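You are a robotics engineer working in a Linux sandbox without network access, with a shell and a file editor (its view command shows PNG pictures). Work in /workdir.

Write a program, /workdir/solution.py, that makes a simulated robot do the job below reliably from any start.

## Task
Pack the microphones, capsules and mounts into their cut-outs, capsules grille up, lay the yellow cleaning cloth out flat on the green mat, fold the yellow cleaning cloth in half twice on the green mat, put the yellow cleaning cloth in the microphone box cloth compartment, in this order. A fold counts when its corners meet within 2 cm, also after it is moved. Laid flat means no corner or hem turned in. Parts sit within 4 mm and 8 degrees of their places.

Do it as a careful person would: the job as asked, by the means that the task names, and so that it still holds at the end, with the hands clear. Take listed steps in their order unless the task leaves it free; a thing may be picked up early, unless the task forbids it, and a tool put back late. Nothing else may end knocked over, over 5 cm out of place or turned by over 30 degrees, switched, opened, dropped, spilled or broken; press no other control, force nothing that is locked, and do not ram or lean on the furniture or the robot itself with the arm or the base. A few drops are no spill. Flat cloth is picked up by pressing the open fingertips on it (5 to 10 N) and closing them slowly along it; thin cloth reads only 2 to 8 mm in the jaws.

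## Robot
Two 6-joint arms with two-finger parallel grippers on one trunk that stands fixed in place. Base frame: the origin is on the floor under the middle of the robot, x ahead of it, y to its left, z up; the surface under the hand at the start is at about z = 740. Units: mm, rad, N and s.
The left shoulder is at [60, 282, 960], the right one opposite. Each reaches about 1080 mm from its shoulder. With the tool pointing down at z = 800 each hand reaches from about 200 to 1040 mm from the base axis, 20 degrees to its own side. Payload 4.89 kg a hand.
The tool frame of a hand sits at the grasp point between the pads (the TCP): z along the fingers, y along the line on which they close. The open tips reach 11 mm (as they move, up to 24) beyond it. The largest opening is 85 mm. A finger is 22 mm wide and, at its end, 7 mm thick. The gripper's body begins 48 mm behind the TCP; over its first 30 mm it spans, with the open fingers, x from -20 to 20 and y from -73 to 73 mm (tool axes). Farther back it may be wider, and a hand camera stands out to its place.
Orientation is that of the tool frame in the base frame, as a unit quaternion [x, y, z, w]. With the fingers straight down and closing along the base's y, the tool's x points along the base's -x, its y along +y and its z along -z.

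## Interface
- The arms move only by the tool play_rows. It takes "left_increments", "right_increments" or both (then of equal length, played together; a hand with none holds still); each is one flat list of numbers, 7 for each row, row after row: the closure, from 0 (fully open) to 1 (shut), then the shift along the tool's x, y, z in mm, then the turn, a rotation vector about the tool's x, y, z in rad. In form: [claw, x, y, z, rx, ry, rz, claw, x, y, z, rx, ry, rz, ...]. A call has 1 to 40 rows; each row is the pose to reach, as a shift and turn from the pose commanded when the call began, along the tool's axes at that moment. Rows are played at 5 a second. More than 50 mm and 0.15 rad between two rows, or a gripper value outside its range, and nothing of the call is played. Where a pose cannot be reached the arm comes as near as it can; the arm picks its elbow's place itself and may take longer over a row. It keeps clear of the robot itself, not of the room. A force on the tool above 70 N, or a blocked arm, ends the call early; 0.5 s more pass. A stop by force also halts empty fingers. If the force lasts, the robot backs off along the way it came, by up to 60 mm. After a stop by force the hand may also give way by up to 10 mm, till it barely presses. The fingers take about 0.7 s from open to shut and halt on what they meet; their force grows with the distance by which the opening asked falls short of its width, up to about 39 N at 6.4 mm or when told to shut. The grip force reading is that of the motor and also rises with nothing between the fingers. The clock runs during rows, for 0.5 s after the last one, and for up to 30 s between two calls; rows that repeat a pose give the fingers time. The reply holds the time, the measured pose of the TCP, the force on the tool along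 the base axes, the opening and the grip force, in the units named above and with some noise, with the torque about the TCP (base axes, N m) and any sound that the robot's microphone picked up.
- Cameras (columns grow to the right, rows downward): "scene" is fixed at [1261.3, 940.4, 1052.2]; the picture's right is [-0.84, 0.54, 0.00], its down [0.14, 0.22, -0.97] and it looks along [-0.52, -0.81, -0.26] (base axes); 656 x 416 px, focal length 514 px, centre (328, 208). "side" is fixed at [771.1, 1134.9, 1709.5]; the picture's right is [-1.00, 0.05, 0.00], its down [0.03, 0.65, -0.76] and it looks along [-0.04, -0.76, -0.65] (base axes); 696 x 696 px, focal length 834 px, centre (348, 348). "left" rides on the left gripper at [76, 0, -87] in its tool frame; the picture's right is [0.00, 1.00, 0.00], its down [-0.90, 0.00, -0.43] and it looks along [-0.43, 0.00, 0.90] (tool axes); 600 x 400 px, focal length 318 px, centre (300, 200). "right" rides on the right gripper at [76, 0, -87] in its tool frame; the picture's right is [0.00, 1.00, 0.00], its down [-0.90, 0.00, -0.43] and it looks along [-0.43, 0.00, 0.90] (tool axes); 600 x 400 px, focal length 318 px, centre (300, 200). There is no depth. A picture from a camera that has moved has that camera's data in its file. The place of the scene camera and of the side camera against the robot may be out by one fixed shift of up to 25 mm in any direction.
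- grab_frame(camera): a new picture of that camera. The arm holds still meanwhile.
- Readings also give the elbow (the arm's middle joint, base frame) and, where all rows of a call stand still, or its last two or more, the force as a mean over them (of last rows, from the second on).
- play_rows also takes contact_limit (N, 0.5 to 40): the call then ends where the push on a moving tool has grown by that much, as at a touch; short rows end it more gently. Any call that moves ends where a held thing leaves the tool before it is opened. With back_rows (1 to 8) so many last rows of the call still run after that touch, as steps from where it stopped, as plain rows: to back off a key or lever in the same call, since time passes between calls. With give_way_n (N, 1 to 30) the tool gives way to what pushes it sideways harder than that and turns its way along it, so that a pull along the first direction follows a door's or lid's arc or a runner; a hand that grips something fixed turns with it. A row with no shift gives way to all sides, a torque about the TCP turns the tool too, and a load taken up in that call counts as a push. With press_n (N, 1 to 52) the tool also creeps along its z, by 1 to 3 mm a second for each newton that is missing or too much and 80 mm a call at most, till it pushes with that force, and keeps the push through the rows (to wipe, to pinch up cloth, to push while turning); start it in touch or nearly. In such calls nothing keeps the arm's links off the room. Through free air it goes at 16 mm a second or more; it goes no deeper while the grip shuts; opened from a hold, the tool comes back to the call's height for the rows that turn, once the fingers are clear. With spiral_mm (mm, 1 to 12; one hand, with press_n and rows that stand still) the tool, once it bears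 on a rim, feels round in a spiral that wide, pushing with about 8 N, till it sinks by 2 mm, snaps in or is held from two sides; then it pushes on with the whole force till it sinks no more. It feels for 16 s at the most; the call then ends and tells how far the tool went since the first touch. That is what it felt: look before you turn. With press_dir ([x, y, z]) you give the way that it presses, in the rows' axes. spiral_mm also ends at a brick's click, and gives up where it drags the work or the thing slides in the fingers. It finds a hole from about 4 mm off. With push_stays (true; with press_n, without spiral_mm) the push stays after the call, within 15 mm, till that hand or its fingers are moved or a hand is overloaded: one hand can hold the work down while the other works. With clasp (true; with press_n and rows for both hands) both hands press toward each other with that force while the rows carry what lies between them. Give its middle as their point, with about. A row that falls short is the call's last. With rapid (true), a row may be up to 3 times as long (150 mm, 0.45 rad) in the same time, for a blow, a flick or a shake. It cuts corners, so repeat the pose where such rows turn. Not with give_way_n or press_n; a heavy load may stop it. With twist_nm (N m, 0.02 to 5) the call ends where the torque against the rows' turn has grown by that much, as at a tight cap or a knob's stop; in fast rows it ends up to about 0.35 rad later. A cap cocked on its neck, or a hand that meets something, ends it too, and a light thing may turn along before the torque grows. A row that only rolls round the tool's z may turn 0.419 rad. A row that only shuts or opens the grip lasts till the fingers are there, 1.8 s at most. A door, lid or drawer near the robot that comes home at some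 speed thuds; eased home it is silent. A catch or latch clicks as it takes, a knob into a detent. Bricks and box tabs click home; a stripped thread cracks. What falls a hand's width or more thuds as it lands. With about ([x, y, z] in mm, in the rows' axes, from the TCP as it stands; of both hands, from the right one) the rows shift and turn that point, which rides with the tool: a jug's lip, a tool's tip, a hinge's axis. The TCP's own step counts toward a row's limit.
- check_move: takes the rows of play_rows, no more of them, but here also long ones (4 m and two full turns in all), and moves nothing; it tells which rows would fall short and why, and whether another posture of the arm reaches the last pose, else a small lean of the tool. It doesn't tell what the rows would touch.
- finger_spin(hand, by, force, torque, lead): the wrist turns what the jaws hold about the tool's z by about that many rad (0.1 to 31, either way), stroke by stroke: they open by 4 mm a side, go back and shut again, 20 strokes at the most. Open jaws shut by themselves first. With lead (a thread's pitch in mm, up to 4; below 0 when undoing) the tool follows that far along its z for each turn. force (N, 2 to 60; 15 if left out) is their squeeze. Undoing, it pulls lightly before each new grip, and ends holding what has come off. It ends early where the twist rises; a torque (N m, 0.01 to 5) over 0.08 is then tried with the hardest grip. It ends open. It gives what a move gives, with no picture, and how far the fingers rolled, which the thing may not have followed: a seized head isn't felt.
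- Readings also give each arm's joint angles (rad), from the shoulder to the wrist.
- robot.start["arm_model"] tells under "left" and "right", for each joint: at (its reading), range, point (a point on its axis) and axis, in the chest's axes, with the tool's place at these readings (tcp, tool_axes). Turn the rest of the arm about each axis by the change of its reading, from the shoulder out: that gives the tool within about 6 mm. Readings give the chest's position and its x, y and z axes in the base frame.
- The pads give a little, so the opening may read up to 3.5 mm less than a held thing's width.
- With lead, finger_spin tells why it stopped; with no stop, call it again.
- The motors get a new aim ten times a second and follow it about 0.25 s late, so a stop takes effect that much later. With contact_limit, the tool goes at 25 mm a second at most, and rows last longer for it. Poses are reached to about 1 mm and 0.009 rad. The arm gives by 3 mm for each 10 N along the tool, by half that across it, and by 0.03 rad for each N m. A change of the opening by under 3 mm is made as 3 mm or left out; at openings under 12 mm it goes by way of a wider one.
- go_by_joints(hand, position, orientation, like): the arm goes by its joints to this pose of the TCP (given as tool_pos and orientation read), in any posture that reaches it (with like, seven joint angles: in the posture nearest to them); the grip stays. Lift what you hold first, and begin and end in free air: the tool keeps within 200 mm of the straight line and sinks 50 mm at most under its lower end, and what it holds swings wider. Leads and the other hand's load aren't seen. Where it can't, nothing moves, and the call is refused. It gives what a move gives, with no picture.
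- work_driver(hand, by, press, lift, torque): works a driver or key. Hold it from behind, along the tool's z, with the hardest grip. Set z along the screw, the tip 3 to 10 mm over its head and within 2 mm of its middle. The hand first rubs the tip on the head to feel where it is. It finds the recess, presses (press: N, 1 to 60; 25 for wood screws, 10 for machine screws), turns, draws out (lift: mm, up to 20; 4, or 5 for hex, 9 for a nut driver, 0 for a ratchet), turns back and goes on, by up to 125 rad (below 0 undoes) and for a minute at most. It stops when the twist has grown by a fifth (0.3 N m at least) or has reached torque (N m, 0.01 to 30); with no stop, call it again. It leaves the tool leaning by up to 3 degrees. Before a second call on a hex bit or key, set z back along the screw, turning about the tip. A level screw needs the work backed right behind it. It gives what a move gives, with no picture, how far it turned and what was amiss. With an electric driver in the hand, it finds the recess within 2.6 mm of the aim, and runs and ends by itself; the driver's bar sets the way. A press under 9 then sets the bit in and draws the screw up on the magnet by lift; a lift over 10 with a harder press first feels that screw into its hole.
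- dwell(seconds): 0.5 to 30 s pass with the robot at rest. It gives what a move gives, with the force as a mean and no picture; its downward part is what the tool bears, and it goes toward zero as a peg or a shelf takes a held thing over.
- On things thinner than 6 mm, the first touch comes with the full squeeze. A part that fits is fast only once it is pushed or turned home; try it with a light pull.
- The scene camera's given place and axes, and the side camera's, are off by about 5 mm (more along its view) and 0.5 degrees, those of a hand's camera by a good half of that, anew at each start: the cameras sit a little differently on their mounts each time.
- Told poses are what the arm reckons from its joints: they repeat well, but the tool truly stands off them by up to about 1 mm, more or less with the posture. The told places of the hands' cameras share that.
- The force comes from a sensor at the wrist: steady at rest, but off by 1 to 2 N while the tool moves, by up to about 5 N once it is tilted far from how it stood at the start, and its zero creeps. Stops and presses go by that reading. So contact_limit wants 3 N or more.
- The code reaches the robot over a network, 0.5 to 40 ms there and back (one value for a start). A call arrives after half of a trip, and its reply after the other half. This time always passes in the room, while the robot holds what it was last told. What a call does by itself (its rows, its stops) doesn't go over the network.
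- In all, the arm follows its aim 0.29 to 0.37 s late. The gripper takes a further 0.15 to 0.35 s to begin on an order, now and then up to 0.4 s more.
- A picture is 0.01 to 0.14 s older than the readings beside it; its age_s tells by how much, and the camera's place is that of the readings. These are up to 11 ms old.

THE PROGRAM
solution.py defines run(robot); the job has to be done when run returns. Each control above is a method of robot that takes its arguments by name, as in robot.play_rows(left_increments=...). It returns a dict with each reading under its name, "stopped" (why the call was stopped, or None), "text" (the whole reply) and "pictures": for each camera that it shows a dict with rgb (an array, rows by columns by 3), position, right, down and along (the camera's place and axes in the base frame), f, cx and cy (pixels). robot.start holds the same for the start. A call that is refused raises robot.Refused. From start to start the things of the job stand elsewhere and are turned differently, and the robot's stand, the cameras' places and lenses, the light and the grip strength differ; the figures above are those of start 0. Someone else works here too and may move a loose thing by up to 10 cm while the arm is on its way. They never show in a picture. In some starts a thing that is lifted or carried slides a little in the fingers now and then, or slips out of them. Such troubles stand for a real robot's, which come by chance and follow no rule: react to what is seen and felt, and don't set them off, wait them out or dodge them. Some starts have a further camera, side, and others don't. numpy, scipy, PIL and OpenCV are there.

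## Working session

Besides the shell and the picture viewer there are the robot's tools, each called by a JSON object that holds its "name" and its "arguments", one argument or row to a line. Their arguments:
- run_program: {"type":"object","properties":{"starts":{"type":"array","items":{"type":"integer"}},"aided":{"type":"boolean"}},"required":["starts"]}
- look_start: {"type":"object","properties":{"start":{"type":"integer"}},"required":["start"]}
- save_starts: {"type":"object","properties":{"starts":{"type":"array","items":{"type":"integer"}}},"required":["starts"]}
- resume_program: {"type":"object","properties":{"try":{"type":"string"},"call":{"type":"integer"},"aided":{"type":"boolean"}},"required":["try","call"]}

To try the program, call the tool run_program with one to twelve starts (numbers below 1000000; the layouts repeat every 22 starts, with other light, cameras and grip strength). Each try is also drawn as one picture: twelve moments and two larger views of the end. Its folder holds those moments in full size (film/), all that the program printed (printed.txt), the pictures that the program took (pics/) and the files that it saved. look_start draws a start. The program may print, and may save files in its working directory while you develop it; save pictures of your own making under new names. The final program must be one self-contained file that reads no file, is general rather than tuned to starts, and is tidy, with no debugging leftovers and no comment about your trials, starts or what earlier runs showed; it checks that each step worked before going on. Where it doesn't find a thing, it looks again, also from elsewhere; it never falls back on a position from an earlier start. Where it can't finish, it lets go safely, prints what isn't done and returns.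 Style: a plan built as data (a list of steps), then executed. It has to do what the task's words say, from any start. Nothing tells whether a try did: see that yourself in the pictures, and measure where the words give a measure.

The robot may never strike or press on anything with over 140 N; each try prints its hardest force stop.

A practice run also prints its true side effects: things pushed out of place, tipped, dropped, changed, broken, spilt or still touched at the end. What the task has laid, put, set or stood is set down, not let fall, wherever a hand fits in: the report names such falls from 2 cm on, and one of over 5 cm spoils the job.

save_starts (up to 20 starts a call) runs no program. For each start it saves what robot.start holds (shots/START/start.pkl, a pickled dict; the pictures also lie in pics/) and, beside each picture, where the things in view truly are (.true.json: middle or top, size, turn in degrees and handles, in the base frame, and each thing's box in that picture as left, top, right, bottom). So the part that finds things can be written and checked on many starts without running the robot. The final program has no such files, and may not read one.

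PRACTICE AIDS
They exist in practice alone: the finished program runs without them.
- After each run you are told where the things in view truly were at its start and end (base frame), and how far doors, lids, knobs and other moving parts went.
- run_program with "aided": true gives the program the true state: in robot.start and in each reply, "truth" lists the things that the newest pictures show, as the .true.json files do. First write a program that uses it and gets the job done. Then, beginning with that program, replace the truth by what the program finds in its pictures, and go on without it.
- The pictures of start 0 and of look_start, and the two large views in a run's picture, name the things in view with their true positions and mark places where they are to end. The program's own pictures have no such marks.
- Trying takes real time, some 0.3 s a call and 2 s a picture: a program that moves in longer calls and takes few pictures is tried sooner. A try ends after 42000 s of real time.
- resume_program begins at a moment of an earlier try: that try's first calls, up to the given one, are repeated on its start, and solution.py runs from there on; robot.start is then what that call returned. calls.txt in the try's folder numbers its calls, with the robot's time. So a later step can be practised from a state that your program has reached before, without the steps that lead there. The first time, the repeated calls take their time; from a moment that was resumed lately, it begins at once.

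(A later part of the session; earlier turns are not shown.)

```bash
cd /workdir && cat src/job3.py
```

```text
# ---------------------------------------------------------------- handling the cloth

LAYER = 2.0                       # the cloth's thickness
RIGHT_HEM = -194.0                # the mat's y at which the cloth's right side is to lie
FRONT_EDGE = -220.0               # the mat's x at which the table ends
Hold = namedtuple("Hold", "spot line width cost")       # a pinch; its line points to the finger nearer the edge
Grip = namedtuple("Grip", "hold tip axes twist last_axes")


def shortening(opening):
    """How far the fingertips stand back at this opening."""
    return 56.7 - np.sqrt(57.0 ** 2 - (opening / 2 - 6.0) ** 2)


def edge_drop(axes, opening=0.0):
    """How far the lowest edge of the fingers lies under the point between their tips."""
    return 11 * abs(axes[2, 0]) + (7 + opening / 2) * abs(axes[2, 1]) - shortening(opening)


def holds_at(corner, wish):
    """Pinches with both fingertips on this tip of the outline; best is a closing line turned by `wish` from its middle."""
    half, holds = np.clip(corner.angle / 2, 0.55, 0.95), []
    normals = np.array([heading(angle_of(corner.out) + sign * (np.pi / 2 - half)) for sign in (1, -1)])
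    for swing in np.radians([-45, -22, 0, 22, 45]):
        line = angle_of(corner.out) + swing
        insets = (V["width"] / 2 + 7) * abs(normals @ heading(line)) + 11 * abs(normals @ heading(line + np.pi / 2)) + V["deeper"]
        spot = corner.point[:2] - np.linalg.solve(normals[:, :2], insets)
        holds.append(Hold(at(spot, TABLE), line, V["width"], 0.6 * abs(swing - wish)))
    return sorted(holds, key=lambda hold: hold.cost)


def inset(corner, hold, twist):
    """From the tip to the finger that stays, when both are turned so far."""
    return turn(UP * twist) @ at(hold.spot - hold.width / 2 * heading(hold.line) - corner.point, 0)


def descent(end, way, length, run_up):
    """Points along which a hanging cloth is drawn down, so that its lower edge is swept back and it lies without slack."""
    return [end - way * back + UP * up for back, up in ((length + run_up, length + 12), (length - 25, length - 38), (30, 24), (0, 0))]


class Job3(Job2):
    laid = []
    trail = None

    def plan(self, moves):
        """moves: for each hand its possible holds, the turn and the points of its way. The best grips, or None."""
        options = []
        for hand, (holds, twist, points) in moves.items():
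            arm, own = self.arms[hand], []
            dodges = (0.0,) if len(moves) == 1 else (0.0, 0.16, -0.16, 0.32, -0.32)
            for hold, side, dodge in itertools.product(holds, (np.pi / 2, -np.pi / 2), dodges):
                yaw = hold.line + side
                lean = arm.upright(hold.spot, yaw, dodge)
                if lean is None or not self.may_pinch(hold.spot):
                    continue
                axes = tool_down(yaw, lean)
                last_axes = tool_down(yaw + twist, arm.upright(points[-1], yaw + twist, dodge, 0.36) or dodge)
                tip = hold.spot + heading(yaw) * np.clip(60 * lean, -8, 8) + UP * edge_drop(axes, hold.width)
                poses = [(tip, axes)] + [(point, arm.stretched(point, last_axes)) for point in points]
                rolls = np.array([arm.posture(*pose)[1] for pose in poses])
                if all(arm.reaches(*pose) for pose in poses) and (len(moves) == 1 or np.ptp(rolls) < 3.0):
                    cost = hold.cost + 1.5 * abs(lean) + np.hypot(*poses[-1][1][2, :2]) + 0.05 * abs(rolls).max() + 0.2 * np.ptp(rolls)
                    own.append((cost, Grip(hold, tip, axes, twist, last_axes), poses))
            options.append(own)
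        for choice in sorted(itertools.product(*options), key=lambda choice: sum(option[0] for option in choice)):
            ways = {hand: option[2] for hand, option in zip(moves, choice)}
            if len(moves) == 1 or self.rig.apart(ways) and self.rig.apart(self.rig.rows(
                    {hand: [(way[0][0] + UP * 70, way[0][1])] + way for hand, way in ways.items()}, 45.0)):
                return {hand: option[1] for hand, option in zip(moves, choice)}
        return None

    def may_pinch(self, spot):
        return clearance(spot, self.box, BOX_HALF) > 30 and within(self.mat, spot)[0] > FRONT_EDGE + 33

    def run_up(self, ends, way, length):
        """The longest run-up for a descent that the hands can reach."""
        for run_up in (75, 60, 45, 35, 25):
            starts = {hand: descent(end, way, length, run_up)[0] for hand, end in ends.items()}
            if all(self.arms[hand].reaches(start, self.arms[hand].stretched(start, tool_down(0.0))) for hand, start in starts.items()):
                return run_up
        return 15

    def holds(self, hand):
        return self.arms[hand].opening == 0 and self.rig.read(hand, "opening") > 0.25

    def pinch(self, grips, layers=1, slide=1.0):
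        """Presses the open fingertips on the cloth and shuts them; with `slide` the inner finger stays in its place."""
        rig, missing = self.rig, list(grips)
        for attempt in range(3):
            rows, ways = {}, {}
            for hand in missing:
                hold, tip, axes = grips[hand][:3]
                width, out = hold.width + 4 * attempt, slide * heading(hold.line)
                tip = tip + UP * (LAYER * layers + 1) - 4 * attempt * out
                ways[hand] = [(at(self.arms[hand].tip, max(self.arms[hand].tip[2], TABLE + 60)),), (tip + UP * 70, axes, width),
                              (tip + UP * 28,), (tip + UP * 9,), (tip,)]
                rows[hand] = [(tip - out * (width - opening) / 2, axes, opening)
                              for opening in [width] * 5 + list(np.linspace(width, 0, V["steps"] + 1)[1:]) + [0.0]]
            if rig.move(**ways):
                break
            if V["torque"]:
                rig.play({hand: own[:5] for hand, own in rows.items()}, press_n=V["force"] + attempt, push_stays=True)
                log("TORQUE", {hand: (rig.read(hand, "force")[2], round(float(np.array(rig.read(hand, "ft_torque")) @ heading(grips[hand].hold.line + np.pi / 2)), 3)) for hand in missing})
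                rows = {hand: [(at(tip, self.arms[hand].tip[2]), axes, o) for tip, axes, o in own[3:]] for hand, own in rows.items()}
            rig.play(rows, press_n=V["force"] + attempt)
            rig.move(step=8, hold=1, **{hand: [(self.arms[hand].tip + UP * 12,)] for hand in missing})
            log("PINCH", attempt, layers, {hand: (rig.read(hand, "opening"), rig.read(hand, "grip_force"), round(57 * np.hypot(*grips[hand].axes[2, :2]))) for hand in missing})
            for hand in missing:
                self.arms[hand].sync(rig.reply)
            missing = [hand for hand in missing if not self.holds(hand)]
            if not missing:
                return True
            rig.move(**{hand: [(None, None, 36.0)] for hand in missing})
        self.set_down(grips)
        return False

    def set_down(self, hands):
        """Lets go and lifts the hands clear; a cloth that hangs from one of them is first drawn down on the mat."""
        holder = next((hand for hand in hands if self.holds(hand) and self.arms[hand].tip[2] > TABLE + 60), None)
        if self.arms["left"].tip[2] < TABLE + 200 and min(within(self.mat, self.arms[hand].tip)[0] for hand in hands) < -120:
            holder = next((hand for hand in hands if self.holds(hand)), None)
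        free = [hand for hand in hands if hand != holder]
        if free:
            self.rig.move(**{hand: [(None, None, 36.0)] for hand in free})
            self.rig.move(**{hand: [(self.arms[hand].tip + UP * 70,)] + [self.rest_pose(hand)] * bool(holder) for hand in free})
        if holder:
            arm, end = self.arms[holder], self.on_mat(self.front() + 60, RIGHT_HEM + 45, LAYER + 4)
            self.rig.move(step=35, **{holder: [(at(arm.tip, TABLE + 380),)] + [
                self.low(holder, point, arm.axes) for point in descent(end, -heading(self.mat[2]), 280, 20)]})
            self.rig.move(**{holder: [(None, None, 36.0)]})
            self.rig.move(**{holder: [(arm.tip + UP * 70,)]})
            self.cloth, self.laid, self.trail = self.on_mat(0, -120), [], heading(self.mat[2])

    def shake(self, hands):
        rows = {hand: [(self.arms[hand].tip + UP * rise + heading(self.mat[2]) * ahead, self.arms[hand].axes, 0.0)
                       for rise, ahead in [(50, 0), (50, 0), (-40, 0), (-40, 0)] * 2 + [(0, -45), (0, -45), (0, 45), (0, 45)] * 2 + [(0, 0)] * 3]
                for hand in hands}
        rows = {hand: [(tip, self.arms[hand].stretched(tip, axes), 0.0) for tip, axes, _ in own] for hand, own in rows.items()}
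        return self.rig.play(rows, rapid=True)

    def low(self, hand, point, axes, opening=0.0):
        """The pose in which the lowest edge of the fingers is as high as this point."""
        axes = self.arms[hand].stretched(point, axes)
        return point + UP * edge_drop(axes, opening), axes, opening

    def carry(self, grips, ways, step=30.0):
        """Brings the pinched cloth along the ways; if it is lost, sets down what is left."""
        stopped = self.rig.move(step=step, hold=1, **{hand: [self.low(hand, point, grips[hand].last_axes) for point in way]
                                                      for hand, way in ways.items()})
        if stopped or not all(map(self.holds, grips)):
            log("LOST", stopped, [self.rig.read(hand, "opening") for hand in grips])
            self.set_down(grips)
            return False
        return True

    def sweep(self, grips, ends):
        """Lets go, and brushes the pinched ridge down toward the edge with the inner finger."""
        ways = {}
        for hand, grip in grips.items():
            out, width = heading(grip.hold.line + grip.twist), grip.hold.width
            ways[hand] = [self.low(hand, ends[hand] + out * share * width * V["sweep"], grip.last_axes, 16.0) for share in (0, 0, 0, 0, 0.15, 0.3, 0.5, 0.75, 1)]
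            ways[hand] += [(ways[hand][-1][0] + UP * rise,) for rise in (10, 35, 75)]
        if self.rig.move(**ways):
            self.set_down(grips)

    def unpinch(self, grips):
        """Opens under a light press, the inner finger at rest, so that the outer one draws the pinched ridge flat."""
        rows = {}
        for hand, grip in grips.items():
            arm, out, wide = self.arms[hand], heading(grip.hold.line + grip.twist), grip.hold.width + V["wide"]
            rows[hand] = [(arm.tip + out * opening / 2 + UP * (edge_drop(arm.axes, opening) - edge_drop(arm.axes)), arm.axes, opening)
                          for opening in [0, 0, 0, 6, 12, 12, *np.arange(18, wide, 6), wide, wide]]
        stopped = self.rig.play(rows, press_n=4)
        log("UNPINCH", stopped)
        for hand in grips:
            self.arms[hand].opening = max(self.arms[hand].opening, 20.0)
        self.rig.move(step=20, **{hand: [(self.arms[hand].tip + UP * 10,), (self.arms[hand].tip + UP * 70,)] for hand in grips})

    def release(self, grips, ends):
        self.unpinch(grips) if V["release"] == "unpinch" else self.sweep(grips, ends)

    # ------------------------------------------------------------ laying it flat

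    def front(self):
        """The mat's x at which the cloth's near side is to lie."""
        return next((x for x in np.arange(-178, -110, 8.0) if self.arms["left"].reaches(self.on_mat(x + 38, 60), tool_down(0), 40)), -110)

    def draw(self, corner):
        """Draws the cloth out by this tip to the mat's right side, where both hands reach it."""
        goal, way = self.on_mat(self.front() + 230, RIGHT_HEM - 12, LAYER + V["h0"]), heading(self.mat[2] - 1.25)
        along = at(goal - corner.point, 0)
        dragged = np.linalg.norm(along) > 80 and unit(along) @ corner.out > V["drag"] and unit(along) @ way > 0.4
        holds, twist = holds_at(corner, V["wish1"]), wrap(angle_of(way) - angle_of(corner.out))

        def points(hold):
            end = goal + inset(corner, hold, twist)
            if dragged:
                return [hold.spot + 0.25 * (end - hold.spot) + UP * 45, end - way * 30 + UP * 24, end]
            return [at((hold.spot + self.on_mat(-60, 0)) / 2, TABLE + 390)] + descent(end, way, 340, 25)

        grips = self.plan({"left": (holds, twist, points(holds[0]))})
        if grips is None:
            return False
        log("DRAW", within(self.mat, corner.point)[:2].round().tolist(), round(trueness(corner), 2), dragged)
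        course = points(grips["left"].hold)
        if self.pinch(grips) and self.carry(grips, {"left": course}, 35.0):
            self.release(grips, {"left": course[-1]})
            self.cloth, self.laid, self.trail = (goal + self.on_mat(-60, 150)) / 2, [(goal, trueness(corner))], -way
        return True

    def spread(self, left, right, sense):
        """Hangs the cloth from these two tips, stretches it and draws it down flat; False if the hands can't take them.

        With sense -1 it is drawn toward the robot, with +1 away from it, over the table's edge, which combs it out.
        """
        rig, way, corners = self.rig, sense * heading(self.mat[2]), {"left": left, "right": right}
        aside = heading(self.mat[2] + np.pi / 2)
        twist = wrap(angle_of(aside) - angle_of(left.point - right.point))
        holds = {"left": holds_at(left, sense * V["wish"]), "right": holds_at(right, -sense * V["wish"])}
        front = self.front()

        def ways(holds, span):
            insets = {hand: inset(corners[hand], holds[hand], twist) for hand in HANDS}
            back = {hand: np.clip(-way @ insets[hand], 10, 45) for hand in HANDS}
            y = RIGHT_HEM + np.clip(aside @ insets["right"], 25, 45)
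            ends = {hand: self.on_mat(front + SIDE / 2 + sense * (SIDE / 2 - back[hand]), y + span * (hand == "left"), LAYER + V["h0"])
                    for hand in HANDS}
            length = SIDE - np.mean(list(back.values()))
            if sense > 0 and front < -150:
                edge = front + length - FRONT_EDGE
                course = [(edge + 40, 150), (edge - 25, 40), (30, 24), (0, 0)]
                return {hand: [end - way * back + UP * up for back, up in [(edge - 120, length + 65), (edge + 40, length + 65)] + course]
                        for hand, end in ends.items()}
            run_up = self.run_up(ends, way, length)
            return {hand: [end - way * 200 + UP * (length + 65)] + descent(end, way, length, run_up) for hand, end in ends.items()}

        span = np.clip(np.linalg.norm(left.point - right.point) - 90, 120, SIDE - 105)
        points = ways({hand: own[0] for hand, own in holds.items()}, span)
        grips = self.plan({hand: (holds[hand], twist, points[hand]) for hand in HANDS})
        if grips is None:
            return False
        log("SPREAD", sense, [(within(self.mat, c.point)[:2].round().tolist(), round(trueness(c), 2), round(np.degrees(wrap(grips[h].hold.line - angle_of(c.out))))) for h, c in corners.items()])
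        holds = {hand: grip.hold for hand, grip in grips.items()}
        if not self.pinch(grips):
            return True
        if rig.move(step=35, **{hand: [(self.arms[hand].tip + UP * 90,)] for hand in HANDS}) and self.set_down(HANDS) is None:
            return True
        if not self.carry(grips, {hand: points[:1] for hand, points in ways(holds, span).items()}, 35.0):
            return True
        taut = rig.move(step=4, options={"contact_limit": 3}, left=[(ways(holds, SIDE - 45)["left"][0],)])
        for hand in HANDS:
            self.arms[hand].sync(rig.reply)
        span = aside @ (self.arms["left"].tip - self.arms["right"].tip) - V["slack"]
        log("WIDTH", round(span), bool(taut), [rig.read(hand, "opening") for hand in HANDS])
        points = ways(holds, span)
        if V["closeups"]:
            rig.picture("scene")
        if V["shake"]:
            log("SHAKE", self.shake(HANDS))
            rig.picture("scene")
        if self.carry(grips, {hand: own[1:] for hand, own in points.items()}):
            self.release(grips, {hand: own[-1] for hand, own in points.items()})
            self.laid = [(points[hand][-1] - inset(corners[hand], holds[hand], twist), self.sureness(corners[hand])) for hand in HANDS]
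            self.cloth, self.trail = self.on_mat(front + SIDE / 2, RIGHT_HEM + SIDE / 2), -way
        return True

    def sureness(self, corner, outline=None):
        """From 0 to 1: how sure it is that this tip is a corner: by its looks, now or when it was taken, or as the one that hung lowest."""
        signs = [trueness(corner)] + [0.7 * was for point, was in self.laid if np.linalg.norm((point - corner.point)[:2]) < 30]
        if outline is not None and self.trail is not None and corner.angle < 2.6:
            signs.append(0.45 * np.exp(-(((outline - corner.point) @ self.trail).max() / 50) ** 2))
        return max(signs)

    def openings(self, outline, random):
        """What could be done to open the cloth further, as (worth, step, tips), the most promising first."""
        corners, found = corners_of(outline), []
        if area_of(outline) > 0.85 * SIDE ** 2:
            square = quadrangle(outline, self.mat)
            near_right, far_right, far_left, near_left = (corner._replace(point=corner.point - max(corner.gap - 5, 0) * corner.out) for corner in square)
            held_far = self.trail is not None and self.trail @ heading(self.mat[2]) < -0.9
            comb = max(near_right.gap, near_left.gap) > 9 and not held_far
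            for worth, tips in ((9.0, (near_right, far_right, -1)), (8.0 + 2 * comb, (far_left, far_right, 1))):
                if abs(np.linalg.norm(tips[0].point - tips[1].point) - SIDE) < 60:
                    found.append((worth, self.spread, tips))
        for corner in corners:
            sure = self.sureness(corner, outline)
            found.append((sure - 0.3 + 0.2 * random.random(), self.draw, (corner,)))
            ahead = np.roll(outline, -np.linalg.norm(outline - corner.point, axis=1).argmin(), 0)
            for sense, path in ((-1, ahead[::-1]), (1, ahead)):
                for other in corners * (sense < 0) + [edge_point(path, 200.0, sense)]:
                    chord = other.point - corner.point
                    edge = path[:np.linalg.norm(path - other.point, axis=1).argmin() + 1]
                    length, inward = np.linalg.norm(chord), sense * np.cross(UP, unit(chord))
                    if not 130 < length < SIDE + 20 or np.mean((outline - corner.point) @ inward > 0) < 0.6:
                        continue
                    straight = np.exp(-(abs((edge - corner.point) @ inward).max() / 14) ** 2)
                    again = sum(np.linalg.norm((point - tip.point)[:2]) < 50 for point, _ in self.laid for tip in (corner, other)) > 1
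                    worth = (sure + self.sureness(other, outline) + 0.3 * length / SIDE - 1.5 * again + 0.2 * random.random()
                             + 0.4 * straight * (length / SIDE + (length > SIDE - 30)))
                    first, second = (corner, other)[::sense]
                    found += [(worth, self.spread, (first, second, -1)), (worth, self.spread, (second, first, 1))]
        return sorted(found, key=lambda move: -move[0])

    # ------------------------------------------------------------ folding

    def drape(self, spots, middle, way, length, layers, width, boxed=False):
        """Pinches up a ridge through the spots, hangs the cloth from it and lays it down so that the ridge leads this way."""
        line, spots = spots
        start = np.mean(list(spots.values()), 0)
        twist = wrap(angle_of(way) - line)
        ends = {hand: middle + turn(UP * twist) @ (spot - start) for hand, spot in spots.items()}
        run_up = V["boxrun"] if boxed else self.run_up(ends, way, length)
        ways = {hand: descent(end, way, length, run_up) for hand, end in ends.items()}
        grips = self.plan({hand: ([Hold(at(spot, TABLE), line, width, 0.0)], twist, ways[hand]) for hand, spot in spots.items()})
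        log("DRAPE", run_up, grips is not None and round(np.degrees(twist)))
        if grips is None:
            return None
        if not self.pinch(grips, layers, float(boxed)):
            return False
        start = np.mean([self.arms[hand].tip for hand in grips], 0)
        goal = np.mean([own[0] for own in ways.values()], 0)
        rise = goal[2] + (45 if boxed else 15)
        if self.rig.move(step=28, **{hand: [(at(start + share * (goal - start) + turn(UP * share * twist) @ (self.arms[hand].tip - start), rise),
                                                None if share == 0 else grips[hand].last_axes if share == 1 else turn(UP * share * twist) @ grips[hand].axes)
                                               for share in np.linspace(0, 1, 2 + int(abs(twist) / 0.3))] for hand in grips}):
            self.set_down(grips)
            return False
        if V["closeups"]:
            self.rig.picture("scene")
        if not self.carry(grips, ways, 25.0):
            return False
        if V["closeups"]:
            self.rig.picture("left")
        self.unpinch(grips) if boxed and V["boxrelease"] == "unpinch" else self.sweep(grips, ends)
        return True

    @staticmethod
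    def across(right, left, insets=(17, 17)):
        """The closing line and the spots of two pinches near the ends of this stretch."""
        along = unit(left - right)
        return angle_of(along) + np.pi / 2, {"left": left - along * insets[1], "right": right + along * insets[0]}

    def halve(self, outline, layers):
        """Folds the cloth so that its near side meets its far side."""
        near_right, far_right, far_left, near_left = (corner.point for corner in quadrangle(outline, self.mat))
        length = np.linalg.norm(far_right + far_left - near_right - near_left) / 4
        spots = self.across((near_right + far_right) / 2, (near_left + far_left) / 2, (17, 17 if layers == 1 else V["in2"]))
        height = 2 * layers * LAYER + 0.7
        if layers == 1:
            middle, way = self.on_mat(max(self.front() + 150, -20), RIGHT_HEM + 11, height), -heading(self.mat[2] + np.pi / 2)
        else:
            middle, way = self.on_mat(-70, RIGHT_HEM + 72, height), -heading(self.mat[2])
        done = self.drape(spots, middle, way, length - 19 - layers, layers, 36 + 4 * layers)
        self.cloth = middle - 60 * way
        return done

    def stow(self, outline):
        """Takes the folded cloth near its second fold and lays it into the compartment."""
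        near_right, far_right, far_left, near_left = (corner.point for corner in quadrangle(outline, self.mat))
        inward = np.cross(unit(near_left - near_right), UP) * 34
        line, spots = self.across(near_right + inward, near_left + inward, (17, 20))
        if V["carry"] == "one":
            spots = {"left": (spots["left"] + spots["right"]) / 2}
        self.inspect()
        ways = [heading(self.box[2] + quarter * np.pi / 2) for quarter in range(4)]
        for way in sorted(ways, key=lambda way: abs(wrap(angle_of(way) - line - 0.6))):
            middle = placed(self.box, [0, COMPARTMENT, FLOOR + 4 * LAYER + 0.7]) + way * 15
            done = self.drape((line, spots), middle, way, 90, 4, 44, True)
            if done is not None:
                self.cloth = middle
                return done
        return None
```

```bash
cd /workdir && cat src/motion.py && cat exph.py
```

```text
import itertools
from collections import namedtuple

import cv2
import numpy as np
from scipy import ndimage, optimize
from scipy.spatial.transform import Rotation

HANDS = ("left", "right")
UP = np.array([0.0, 0.0, 1.0])
TIP = 24.0            # the shut fingertips end this far beyond the TCP
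FULL_OPEN = 85.0
TABLE = 740.0


def unit(v):
    return np.asarray(v, float) / max(np.linalg.norm(v), 1e-9)


def heading(angle):
    return np.array([np.cos(angle), np.sin(angle), 0.0])


def angle_of(v):
    return float(np.arctan2(v[1], v[0]))


def wrap(angle, period=2 * np.pi):
    return (angle + period / 2) % period - period / 2


def at(point, z):
    return np.array([point[0], point[1], z], float)


def turn(vector):
    return Rotation.from_rotvec(vector).as_matrix()


def tool_down(yaw, lean=0.0):
    """Tool axes with the camera looking toward `yaw`, the fingers leaning that way by `lean`."""
    return turn(UP * yaw) @ turn([0.0, -lean, 0.0]) @ np.diag([-1.0, 1.0, -1.0])


class Arm:
    """Geometry of one arm and the pose and opening that it was last told."""
    LONGEST, SHORTEST, ROLL = 806.0, 170.0, 2.9

    def __init__(self, name, start):
        self.name = name
        points = np.array(start["arm_model"][name]["point"], float)
        self.base = points[0] + np.array(start["chest position"], float)
        self.offset = 135.0 * np.sign(points[0][1])
        self.opening = FULL_OPEN
        self.sync(start)

    def sync(self, reply):
        self.axes = Rotation.from_quat(reply[self.name + "_orientation"]).as_matrix()
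        self.tip = np.array(reply[self.name + "_tool_pos"], float) + TIP * self.axes[:, 2]

    def bearing(self, point):
        return angle_of(point - self.base)

    def posture(self, tip, axes):
        """Distance from the shoulder to the wrist, and the roll of the last joint."""
        wrist = tip - (242.0 + TIP) * axes[:, 2] - self.base
        radius = max(np.hypot(wrist[0], wrist[1]), abs(self.offset))
        ahead = heading(angle_of(wrist) + np.arcsin(self.offset / radius))
        link = unit(np.cross(axes[:, 2], np.cross(UP, ahead)))
        wrist = wrist - 100.0 * link
        roll = np.arctan2(link @ axes[:, 1] * -1.0, -link @ axes[:, 0])
        span = np.hypot(wrist @ ahead, wrist[2])
        return (span if wrist @ ahead > 0 else 0.0), roll

    def reaches(self, tip, axes, margin=0.0):
        span, roll = self.posture(tip, axes)
        return self.SHORTEST + margin <= span <= self.LONGEST - margin and abs(roll) <= self.ROLL

    def stretched(self, tip, axes):
        """The axes, leaned along the arm by as little as brings the tip within reach."""
        span = self.posture(tip, axes)[0]
        if self.SHORTEST <= span <= self.LONGEST:
            return axes
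        hinge = np.cross(heading(self.bearing(tip)), UP) * (1.0 if span > self.LONGEST else -1.0)
        best, least = axes, np.inf
        for lean in np.arange(0.01, 1.0, 0.01):
            leaned = turn(hinge * lean) @ axes
            if leaned[2, 2] > -0.55:
                break
            span = self.posture(tip, leaned)[0]
            miss = max(span - self.LONGEST, self.SHORTEST - span)
            if miss < least:
                best, least = leaned, miss
            if miss <= 0:
                break
        return best

    def upright(self, point, yaw, wish=0.0, most=0.5):
        """The lean about the closing line, as near to the wish as may be, that reaches down to this point; or None."""
        for lean in sorted(np.arange(-most, most + 0.01, 0.02), key=lambda lean: abs(lean - wish)):
            if all(self.reaches(point + UP * rise, tool_down(yaw, lean), 3.0) for rise in (0, 30)):
                return lean
        return None

    def body(self, tip, axes):
        """Balls (x, y, z, radius) that stand for the fingers, the camera, the wrist and the forearm."""
        balls = [np.r_[tip - back * axes[:, 2], radius] for back, radius in ((15, 25), (70, 45), (130, 50), (200, 50), (270, 55))]
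        balls.append(np.r_[tip + axes @ [76.0, 0.0, -87.0 - TIP], 30.0])
        wrist = balls[4][:3]
        return np.array(balls + [np.r_[at(wrist + share * (self.base - wrist), wrist[2]), 55.0] for share in (0.15, 0.3, 0.5)])

    def spelled(self, tip, axes):
        """A pose as tip, lean and yaw; between two of them the roll goes the way round that the last joint allows."""
        lean = unit(np.cross(-UP, axes[:, 2])) * np.arccos(np.clip(-axes[2, 2], -1.0, 1.0))
        free = self.bearing(tip) + wrap(self.posture(tip, axes)[1])
        return np.r_[tip, lean, free + wrap(angle_of(-(turn(-lean) @ axes)[:, 0]) - free)]


class Halt(Exception):
    """A step cannot go on."""


class Rig:
    """Moves the fingertips of one or both hands through waypoints in the base frame."""

    def __init__(self, robot):
        self.robot = robot
        self.reply = robot.start
        self.arms = {name: Arm(name, robot.start) for name in HANDS}
        for name, arm in self.arms.items():
            if self.read(name, "opening") < FULL_OPEN - 3:
                arm.opening = max(0.0, self.read(name, "opening") - 8.0 * (self.read(name, "grip_force") > 4))

    def read(self, hand, what):
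        return self.reply[f"{hand}_{what}"]

    def apart(self, rows):
        """Whether the two arms keep clear of each other in all these poses (tip, axes)."""
        for left, right in zip(rows["left"], rows["right"]):
            one, other = self.arms["left"].body(*left[:2])[:, None], self.arms["right"].body(*right[:2])
            if (np.linalg.norm(one[..., :3] - other[:, :3], axis=2) - one[..., 3] - other[:, 3]).min() < 4.0:
                return False
        return True

    def rows(self, ways, step):
        """Rows (tip, axes, opening) for each hand; the hands pass their waypoints together."""
        last = {hand: (self.arms[hand].tip, self.arms[hand].axes, self.arms[hand].opening) for hand in ways}
        rows = {hand: [last[hand]] for hand in ways}
        for index in range(max(map(len, ways.values()))):
            ends = {}
            for hand, way in ways.items():
                given = tuple(way[min(index, len(way) - 1)]) + (None, None)
                goal = tuple(old if new is None else new for old, new in zip(last[hand], given))
                ends[hand] = [np.r_[self.arms[hand].spelled(*pose[:2]), pose[2]] for pose in (last[hand], goal)]
                last[hand] = goal
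            count = max(max(np.linalg.norm((end - start)[:3]) / step, np.linalg.norm((end - start)[3:7]) / 0.14, 1.0)
                        for start, end in ends.values())
            for share in np.linspace(0.0, 1.0, int(np.ceil(count - 1e-6)) + 1)[1:]:
                goals = {}
                for hand, (start, end) in ends.items():
                    mix = start + share * (end - start)
                    goals[hand] = mix[:3], self.arms[hand].stretched(mix[:3], turn(mix[3:6]) @ tool_down(mix[6])), mix[7]
                self.extend(rows, goals)
        return {hand: own[1:] for hand, own in rows.items()}

    @staticmethod
    def extend(rows, goals):
        """Adds each hand's goal to its rows, in as many steps as the robot needs."""
        starts = {hand: rows[hand][-1] for hand in goals}
        spins = {hand: Rotation.from_matrix(goals[hand][1] @ starts[hand][1].T).as_rotvec() for hand in goals}
        count = int(max(max((np.linalg.norm(goals[hand][0] - starts[hand][0]) + TIP * np.linalg.norm(spin)) / 49.5,
                            np.linalg.norm(spin) / 0.148) for hand, spin in spins.items())) + 1
        for share in np.arange(1, count + 1) / count:
            for hand, (tip, axes, opening) in starts.items():
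                rows[hand].append((tip + share * (goals[hand][0] - tip), turn(share * spins[hand]) @ axes,
                                   opening + share * (goals[hand][2] - opening)))

    def play(self, rows, **options):
        """Plays the rows and returns why they were stopped, or None."""
        for first in range(0, max(map(len, rows.values())), 40):
            increments = {}
            for hand, own in rows.items():
                arm, flat = self.arms[hand], []
                for tip, axes, opening in own[first:first + 40]:
                    flat.append(np.clip(1.0 - opening / FULL_OPEN, 0.0, 1.0))
                    flat.extend(arm.axes.T @ (tip - arm.tip - TIP * (axes[:, 2] - arm.axes[:, 2])))
                    flat.extend(Rotation.from_matrix(arm.axes.T @ axes).as_rotvec())
                increments[hand + "_increments"] = [float(value) for value in flat]
            self.reply = self.robot.play_rows(**increments, **options)
            stopped = self.reply["stopped"]
            for hand, own in rows.items():
                arm = self.arms[hand]
                arm.tip, arm.axes, arm.opening = own[first:first + 40][-1]
                miss = np.linalg.norm(arm.tip - TIP * arm.axes[:, 2] - self.read(hand, "tool_pos"))
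                if miss > 15.0 and not stopped:
                    stopped = f"the {hand} hand fell short"
            if stopped or "press_n" in options:
                for hand in rows:
                    self.arms[hand].sync(self.reply)
            if stopped:
                return stopped
        return None

    def move(self, step=45.0, hold=0, options=None, **ways):
        """ways: for each hand a list of (tip, axes, opening); None keeps what was before."""
        rows = self.rows(ways, step)
        return self.play({hand: own + own[-1:] * hold for hand, own in rows.items()}, **(options or {}))

    def picture(self, camera):
        return self.robot.grab_frame(camera=camera)["pictures"][camera]

V=dict(width=32,deeper=3,wish=0.785,wish1=0.0,force=8,torque=True,steps=6,sweep=0.9,wide=24,closeups=True,release='unpinch',h0=1.0,drag=0.2,across=0,over=0,slack=4,shake=False,in2=20,carry='two',boxrun=20,boxrelease='unpinch')
def truth(job):
    T=job.rig.robot.thing('yellow cleaning cloth')
    return (within(job.mat,np.array(T[0]['own_corners'],float)),T[0]['lies_open'],T[0]['top_z']-740) if T else (np.zeros((4,3)),0,0)
def stage(job,name,outline=None):
    c,o,z=truth(job)
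    d=dict(name=name,pic=job.rig.robot.n,t=job.rig.robot.t,true=c.round().tolist(),open=o,top=z)
    if outline is not None:
        q=quadrangle(outline,job.mat); d.update(area=round(area_of(outline)/292**2,3),quad=[within(job.mat,k.point)[:2].round().tolist() for k in q],gaps=[round(k.gap,1) for k in q])
    log('STAGE',d)
def view(job,name):
    o=job.see_cloth(); stage(job,name,o); return o
def run(robot):
    try: main(DevRobot(robot))
    except Exception as e:
        import traceback; log(traceback.format_exc()); print('EXC',repr(e)[:100])
def nearest(job,o,x,y): return min(quadrangle(o,job.mat),key=lambda k:np.linalg.norm(k.point-job.on_mat(x,y)))
def resumed(robot):
    s7=robot.start['time']>150
    job=Job3(robot); err=[-3.1,-3.3,0.6,0.17,0.09,0] if s7 else [-2.4,0.4,1,0,0.45,0.11]
    job.errors['left']=np.r_[err[:3],np.radians(err[3:])]
    job.mat=np.r_[845,279,np.radians(-45)]; job.box=np.r_[586,29,np.radians(-134)] if s7 else np.r_[507,20,np.radians(-49)]
    job.cloth=job.on_mat(-40,-40); return job
def solid(k): return k._replace(point=k.point-k.out*max(0,k.gap-5))
def cycle(job,o,name):
    q=quadrangle(o,job.mat); job.spread(solid(q[0]),solid(q[1])); return view(job,name)
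def good(job,o):
    if area_of(o)/292**2<0.975: return False
    q=quadrangle(o,job.mat); P=within(job.mat,np.array([k.point for k in q]))
    return all(280<k.lengths[0]<310 and abs(k.angle-np.pi/2)<0.09 and k.gap<V.get('gap',9) for k in q) and (abs(P[:,:2])<np.add(MAT_HALF,8)).all() and abs(P[:2,1]-RIGHT_HEM).max()<25
def flatten(job,n,vary=None):
    import random; rnd=random.Random(1)
    for it in range(n+1):
        o=view(job,'look')
        if good(job,o) or it==n: return o
        if vary: vary(rnd)
        if not any(step(*tips) for _,step,tips in job.openings(o,rnd)): log('NOTHING'); return o
def folds(job,o):
    if not job.halve(o,1): return False
    o=view(job,'fold1')
    if V['closeups']: job.look('left',job.cloth,330,job.mat[2])
    if not job.halve(o,2): return False
    o=view(job,'fold2')
    if V['closeups']: job.look('left',job.cloth,260,job.mat[2])
    ok=job.stow(o); job.inspect(); stage(job,'stowed'); return ok
```

{"name": "resume_program", "arguments": {
  "try": "018_start1",
  "call": 174,
  "aided": true
}}

```text
start 1: the program ran to its end; ended at 627 s after 146 calls; force stops 0; side effects: none; picture: runs/019_start1/film.png
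truly, at the start (base frame, mm): microphone box middle [725.0, 58.0, 754.0], turned -124.0 degrees; pencil microphone middle [788.0, 46.0, 758.0], turned -30.0 degrees; microphone capsule middle [730.0, -39.0, 762.0], turned 56.0 degrees; swivel mount middle [762.0, 100.0, 764.0], turned -38.0 degrees; pencil microphone middle [830.0, 9.0, 758.0], turned -37.0 degrees; microphone capsule middle [778.0, -71.0, 762.0], turned 56.0 degrees; swivel mount middle [715.0, 29.0, 764.0], turned -31.0 degrees; yellow cleaning cloth middle [1033.0, 603.0, 757.0], its own corners [[1017.0, 489.0, 741.0], [1040.0, 585.0, 740.0], [1072.0, 719.0, 743.0], [953.0, 560.0, 742.0]], 29% lying open; green mat top [845.0, 350.0, 740.0], turned -135.0 degrees; microphone box cloth compartment top [777.0, 23.0, 748.0], turned -124.0 degrees; red jack plug middle [661.0, -234.0, 747.0], turned -135.0 degrees; blue jack plug middle [637.0, -258.0, 747.0], turned -135.0 degrees; red jack plug middle [687.0, -209.0, 747.0], turned -135.0 degrees; blue jack plug middle [612.0, -284.0, 747.0], turned -135.0 degrees; red jack lead middle [592.0, -140.0, 743.0]; blue jack lead middle [543.0, -189.0, 743.0]
truly, at the end (base frame, mm): microphone box middle [607.0, 68.0, 754.0], turned -134.0 degrees; pencil microphone middle [546.0, 190.0, 758.0], turned -44.0 degrees; microphone capsule middle [483.0, 124.0, 762.0], turned 44.0 degrees; swivel mount middle [492.0, 52.0, 764.0], turned -135.0 degrees; pencil microphone middle [583.0, 155.0, 759.0], turned -44.0 degrees; microphone capsule middle [518.0, 89.0, 762.0], turned 43.0 degrees; swivel mount middle [448.0, 94.0, 764.0], turned -135.0 degrees; yellow cleaning cloth middle [729.0, 275.0, 743.0], its own corners [[872.0, 226.0, 744.0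], [656.0, 412.0, 747.0], [649.0, 416.0, 741.0], [885.0, 246.0, 741.0]], 49% lying open; green mat top [845.0, 350.0, 740.0], turned -135.0 degrees; microphone box cloth compartment top [653.0, 24.0, 748.0], turned -134.0 degrees; blue jack plug middle [612.0, -284.0, 747.0], turned -135.0 degrees; blue jack lead middle [543.0, -189.0, 743.0]; blue jack plug middle [637.0, -258.0, 747.0], turned -135.0 degrees; red jack plug middle [661.0, -234.0, 747.0], turned -135.0 degrees; red jack lead middle [592.0, -140.0, 743.0]
```

```bash
cd /workdir && grep TEST runs/019_start1/log.txt; cat t12.py; python3 t12.py runs/019_start1 5 380
```

```text
TEST edge t.1 open 1.6 1.6 h -0.4 F 7.5 7.6 arm -23 2 [[122, -53], [-157, -91], [-168, -71], [120, -54]]
TEST edge t.25 open 1.6 1.6 h -0.8 F 7.9 6.4 arm -25 2 [[116, -52], [-149, -27], [-162, -21], [116, -54]]
TEST edge t0 open 1.9 1.9 h 1.2 F 8.3 8.4 arm 20 10 [[99, -21], [-139, 21], [-155, 28], [95, -15]]
TEST margin open 2.6 2.6 h -0.0 F 7.8 7.4 arm 27 -4 [[85, -25], [-148, 21], [-160, 27], [84, -27]]
TEST slow open 1.9 1.6 h 1.3 F 7.4 8.5 arm -0 4 [[101, -35], [-161, 9], [-174, 13], [99, -37]]
TEST fast open 1.9 1.9 h 1.8 F 8.4 7.9 arm -2 -5 [[89, -48], [-153, 10], [-165, 15], [89, -48]]
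TEST F20 open 6.1 3.2 h 1.6 F 20.1 20.7 arm 7 1 [[107, -52], [-155, 8], [-167, 13], [108, -59]]
TEST F40 open 7.0 2.9 h 0.5 F 39.1 41.2 arm 11 -5 [[99, -48], [-162, 1], [-173, 4], [99, -53]]
TEST F3 open 1.9 1.9 h 1.7 F 2.9 2.7 arm 7 -22 [[92, -50], [-160, -1], [-172, 4], [93, -54]]
TEST lean open 2.9 2.9 h 1.3 F 8.6 10.1 arm 13 -3 [[87, -62], [-160, 2], [-172, 6], [81, -63]]
TEST lean25 open 7.7 2.6 h 0.9 F 24.2 29.4 arm 7 -0 [[95, -59], [-184, -30], [-194, -31], [91, -56]]
TEST held open 5.1 1.9 h 1.6 F 8.5 11.6 arm 7 -17 [[88, -78], [-180, -17], [-191, -15], [87, -72]]
TEST w80 open 8.0 2.9 h 0.3 F 8.6 8.3 arm 35 -3 [[107, -78], [-161, -16], [-171, -15], [111, -67]]
TEST tilt open 2.6 2.6 h -0.7 F 6.5 6.0 arm -24 2 [[74, -69], [-205, -40], [-213, -42], [74, -43]]
TEST slide open 3.8 3.8 h 1.7 F 6.6 8.3 arm 1 -10 [[81, -66], [-174, -28], [-182, -29], [80, -40]]
TEST crease t.1 open 0.0 0.0 h -0.2 F 7.7 7.0 arm -45 -3 [[119, -62], [-162, -28], [-172, -28], [118, -36]]
TEST crease t0 open 2.9 2.9 h 1.6 F 6.7 7.5 arm -14 -3 [[106, -76], [-177, -89], [-186, -91], [101, -51]]
from st import *
r=sys.argv[1]; ims=[];labs=[]
for f in sorted(glob.glob(r+'/p*.pkl')):
    d=load(f); ims.append(d['rgb']); labs.append(f.split('/')[-1])
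mont(ims,'v/a.jpg',int(sys.argv[2]),int(sys.argv[3]),labs)
```

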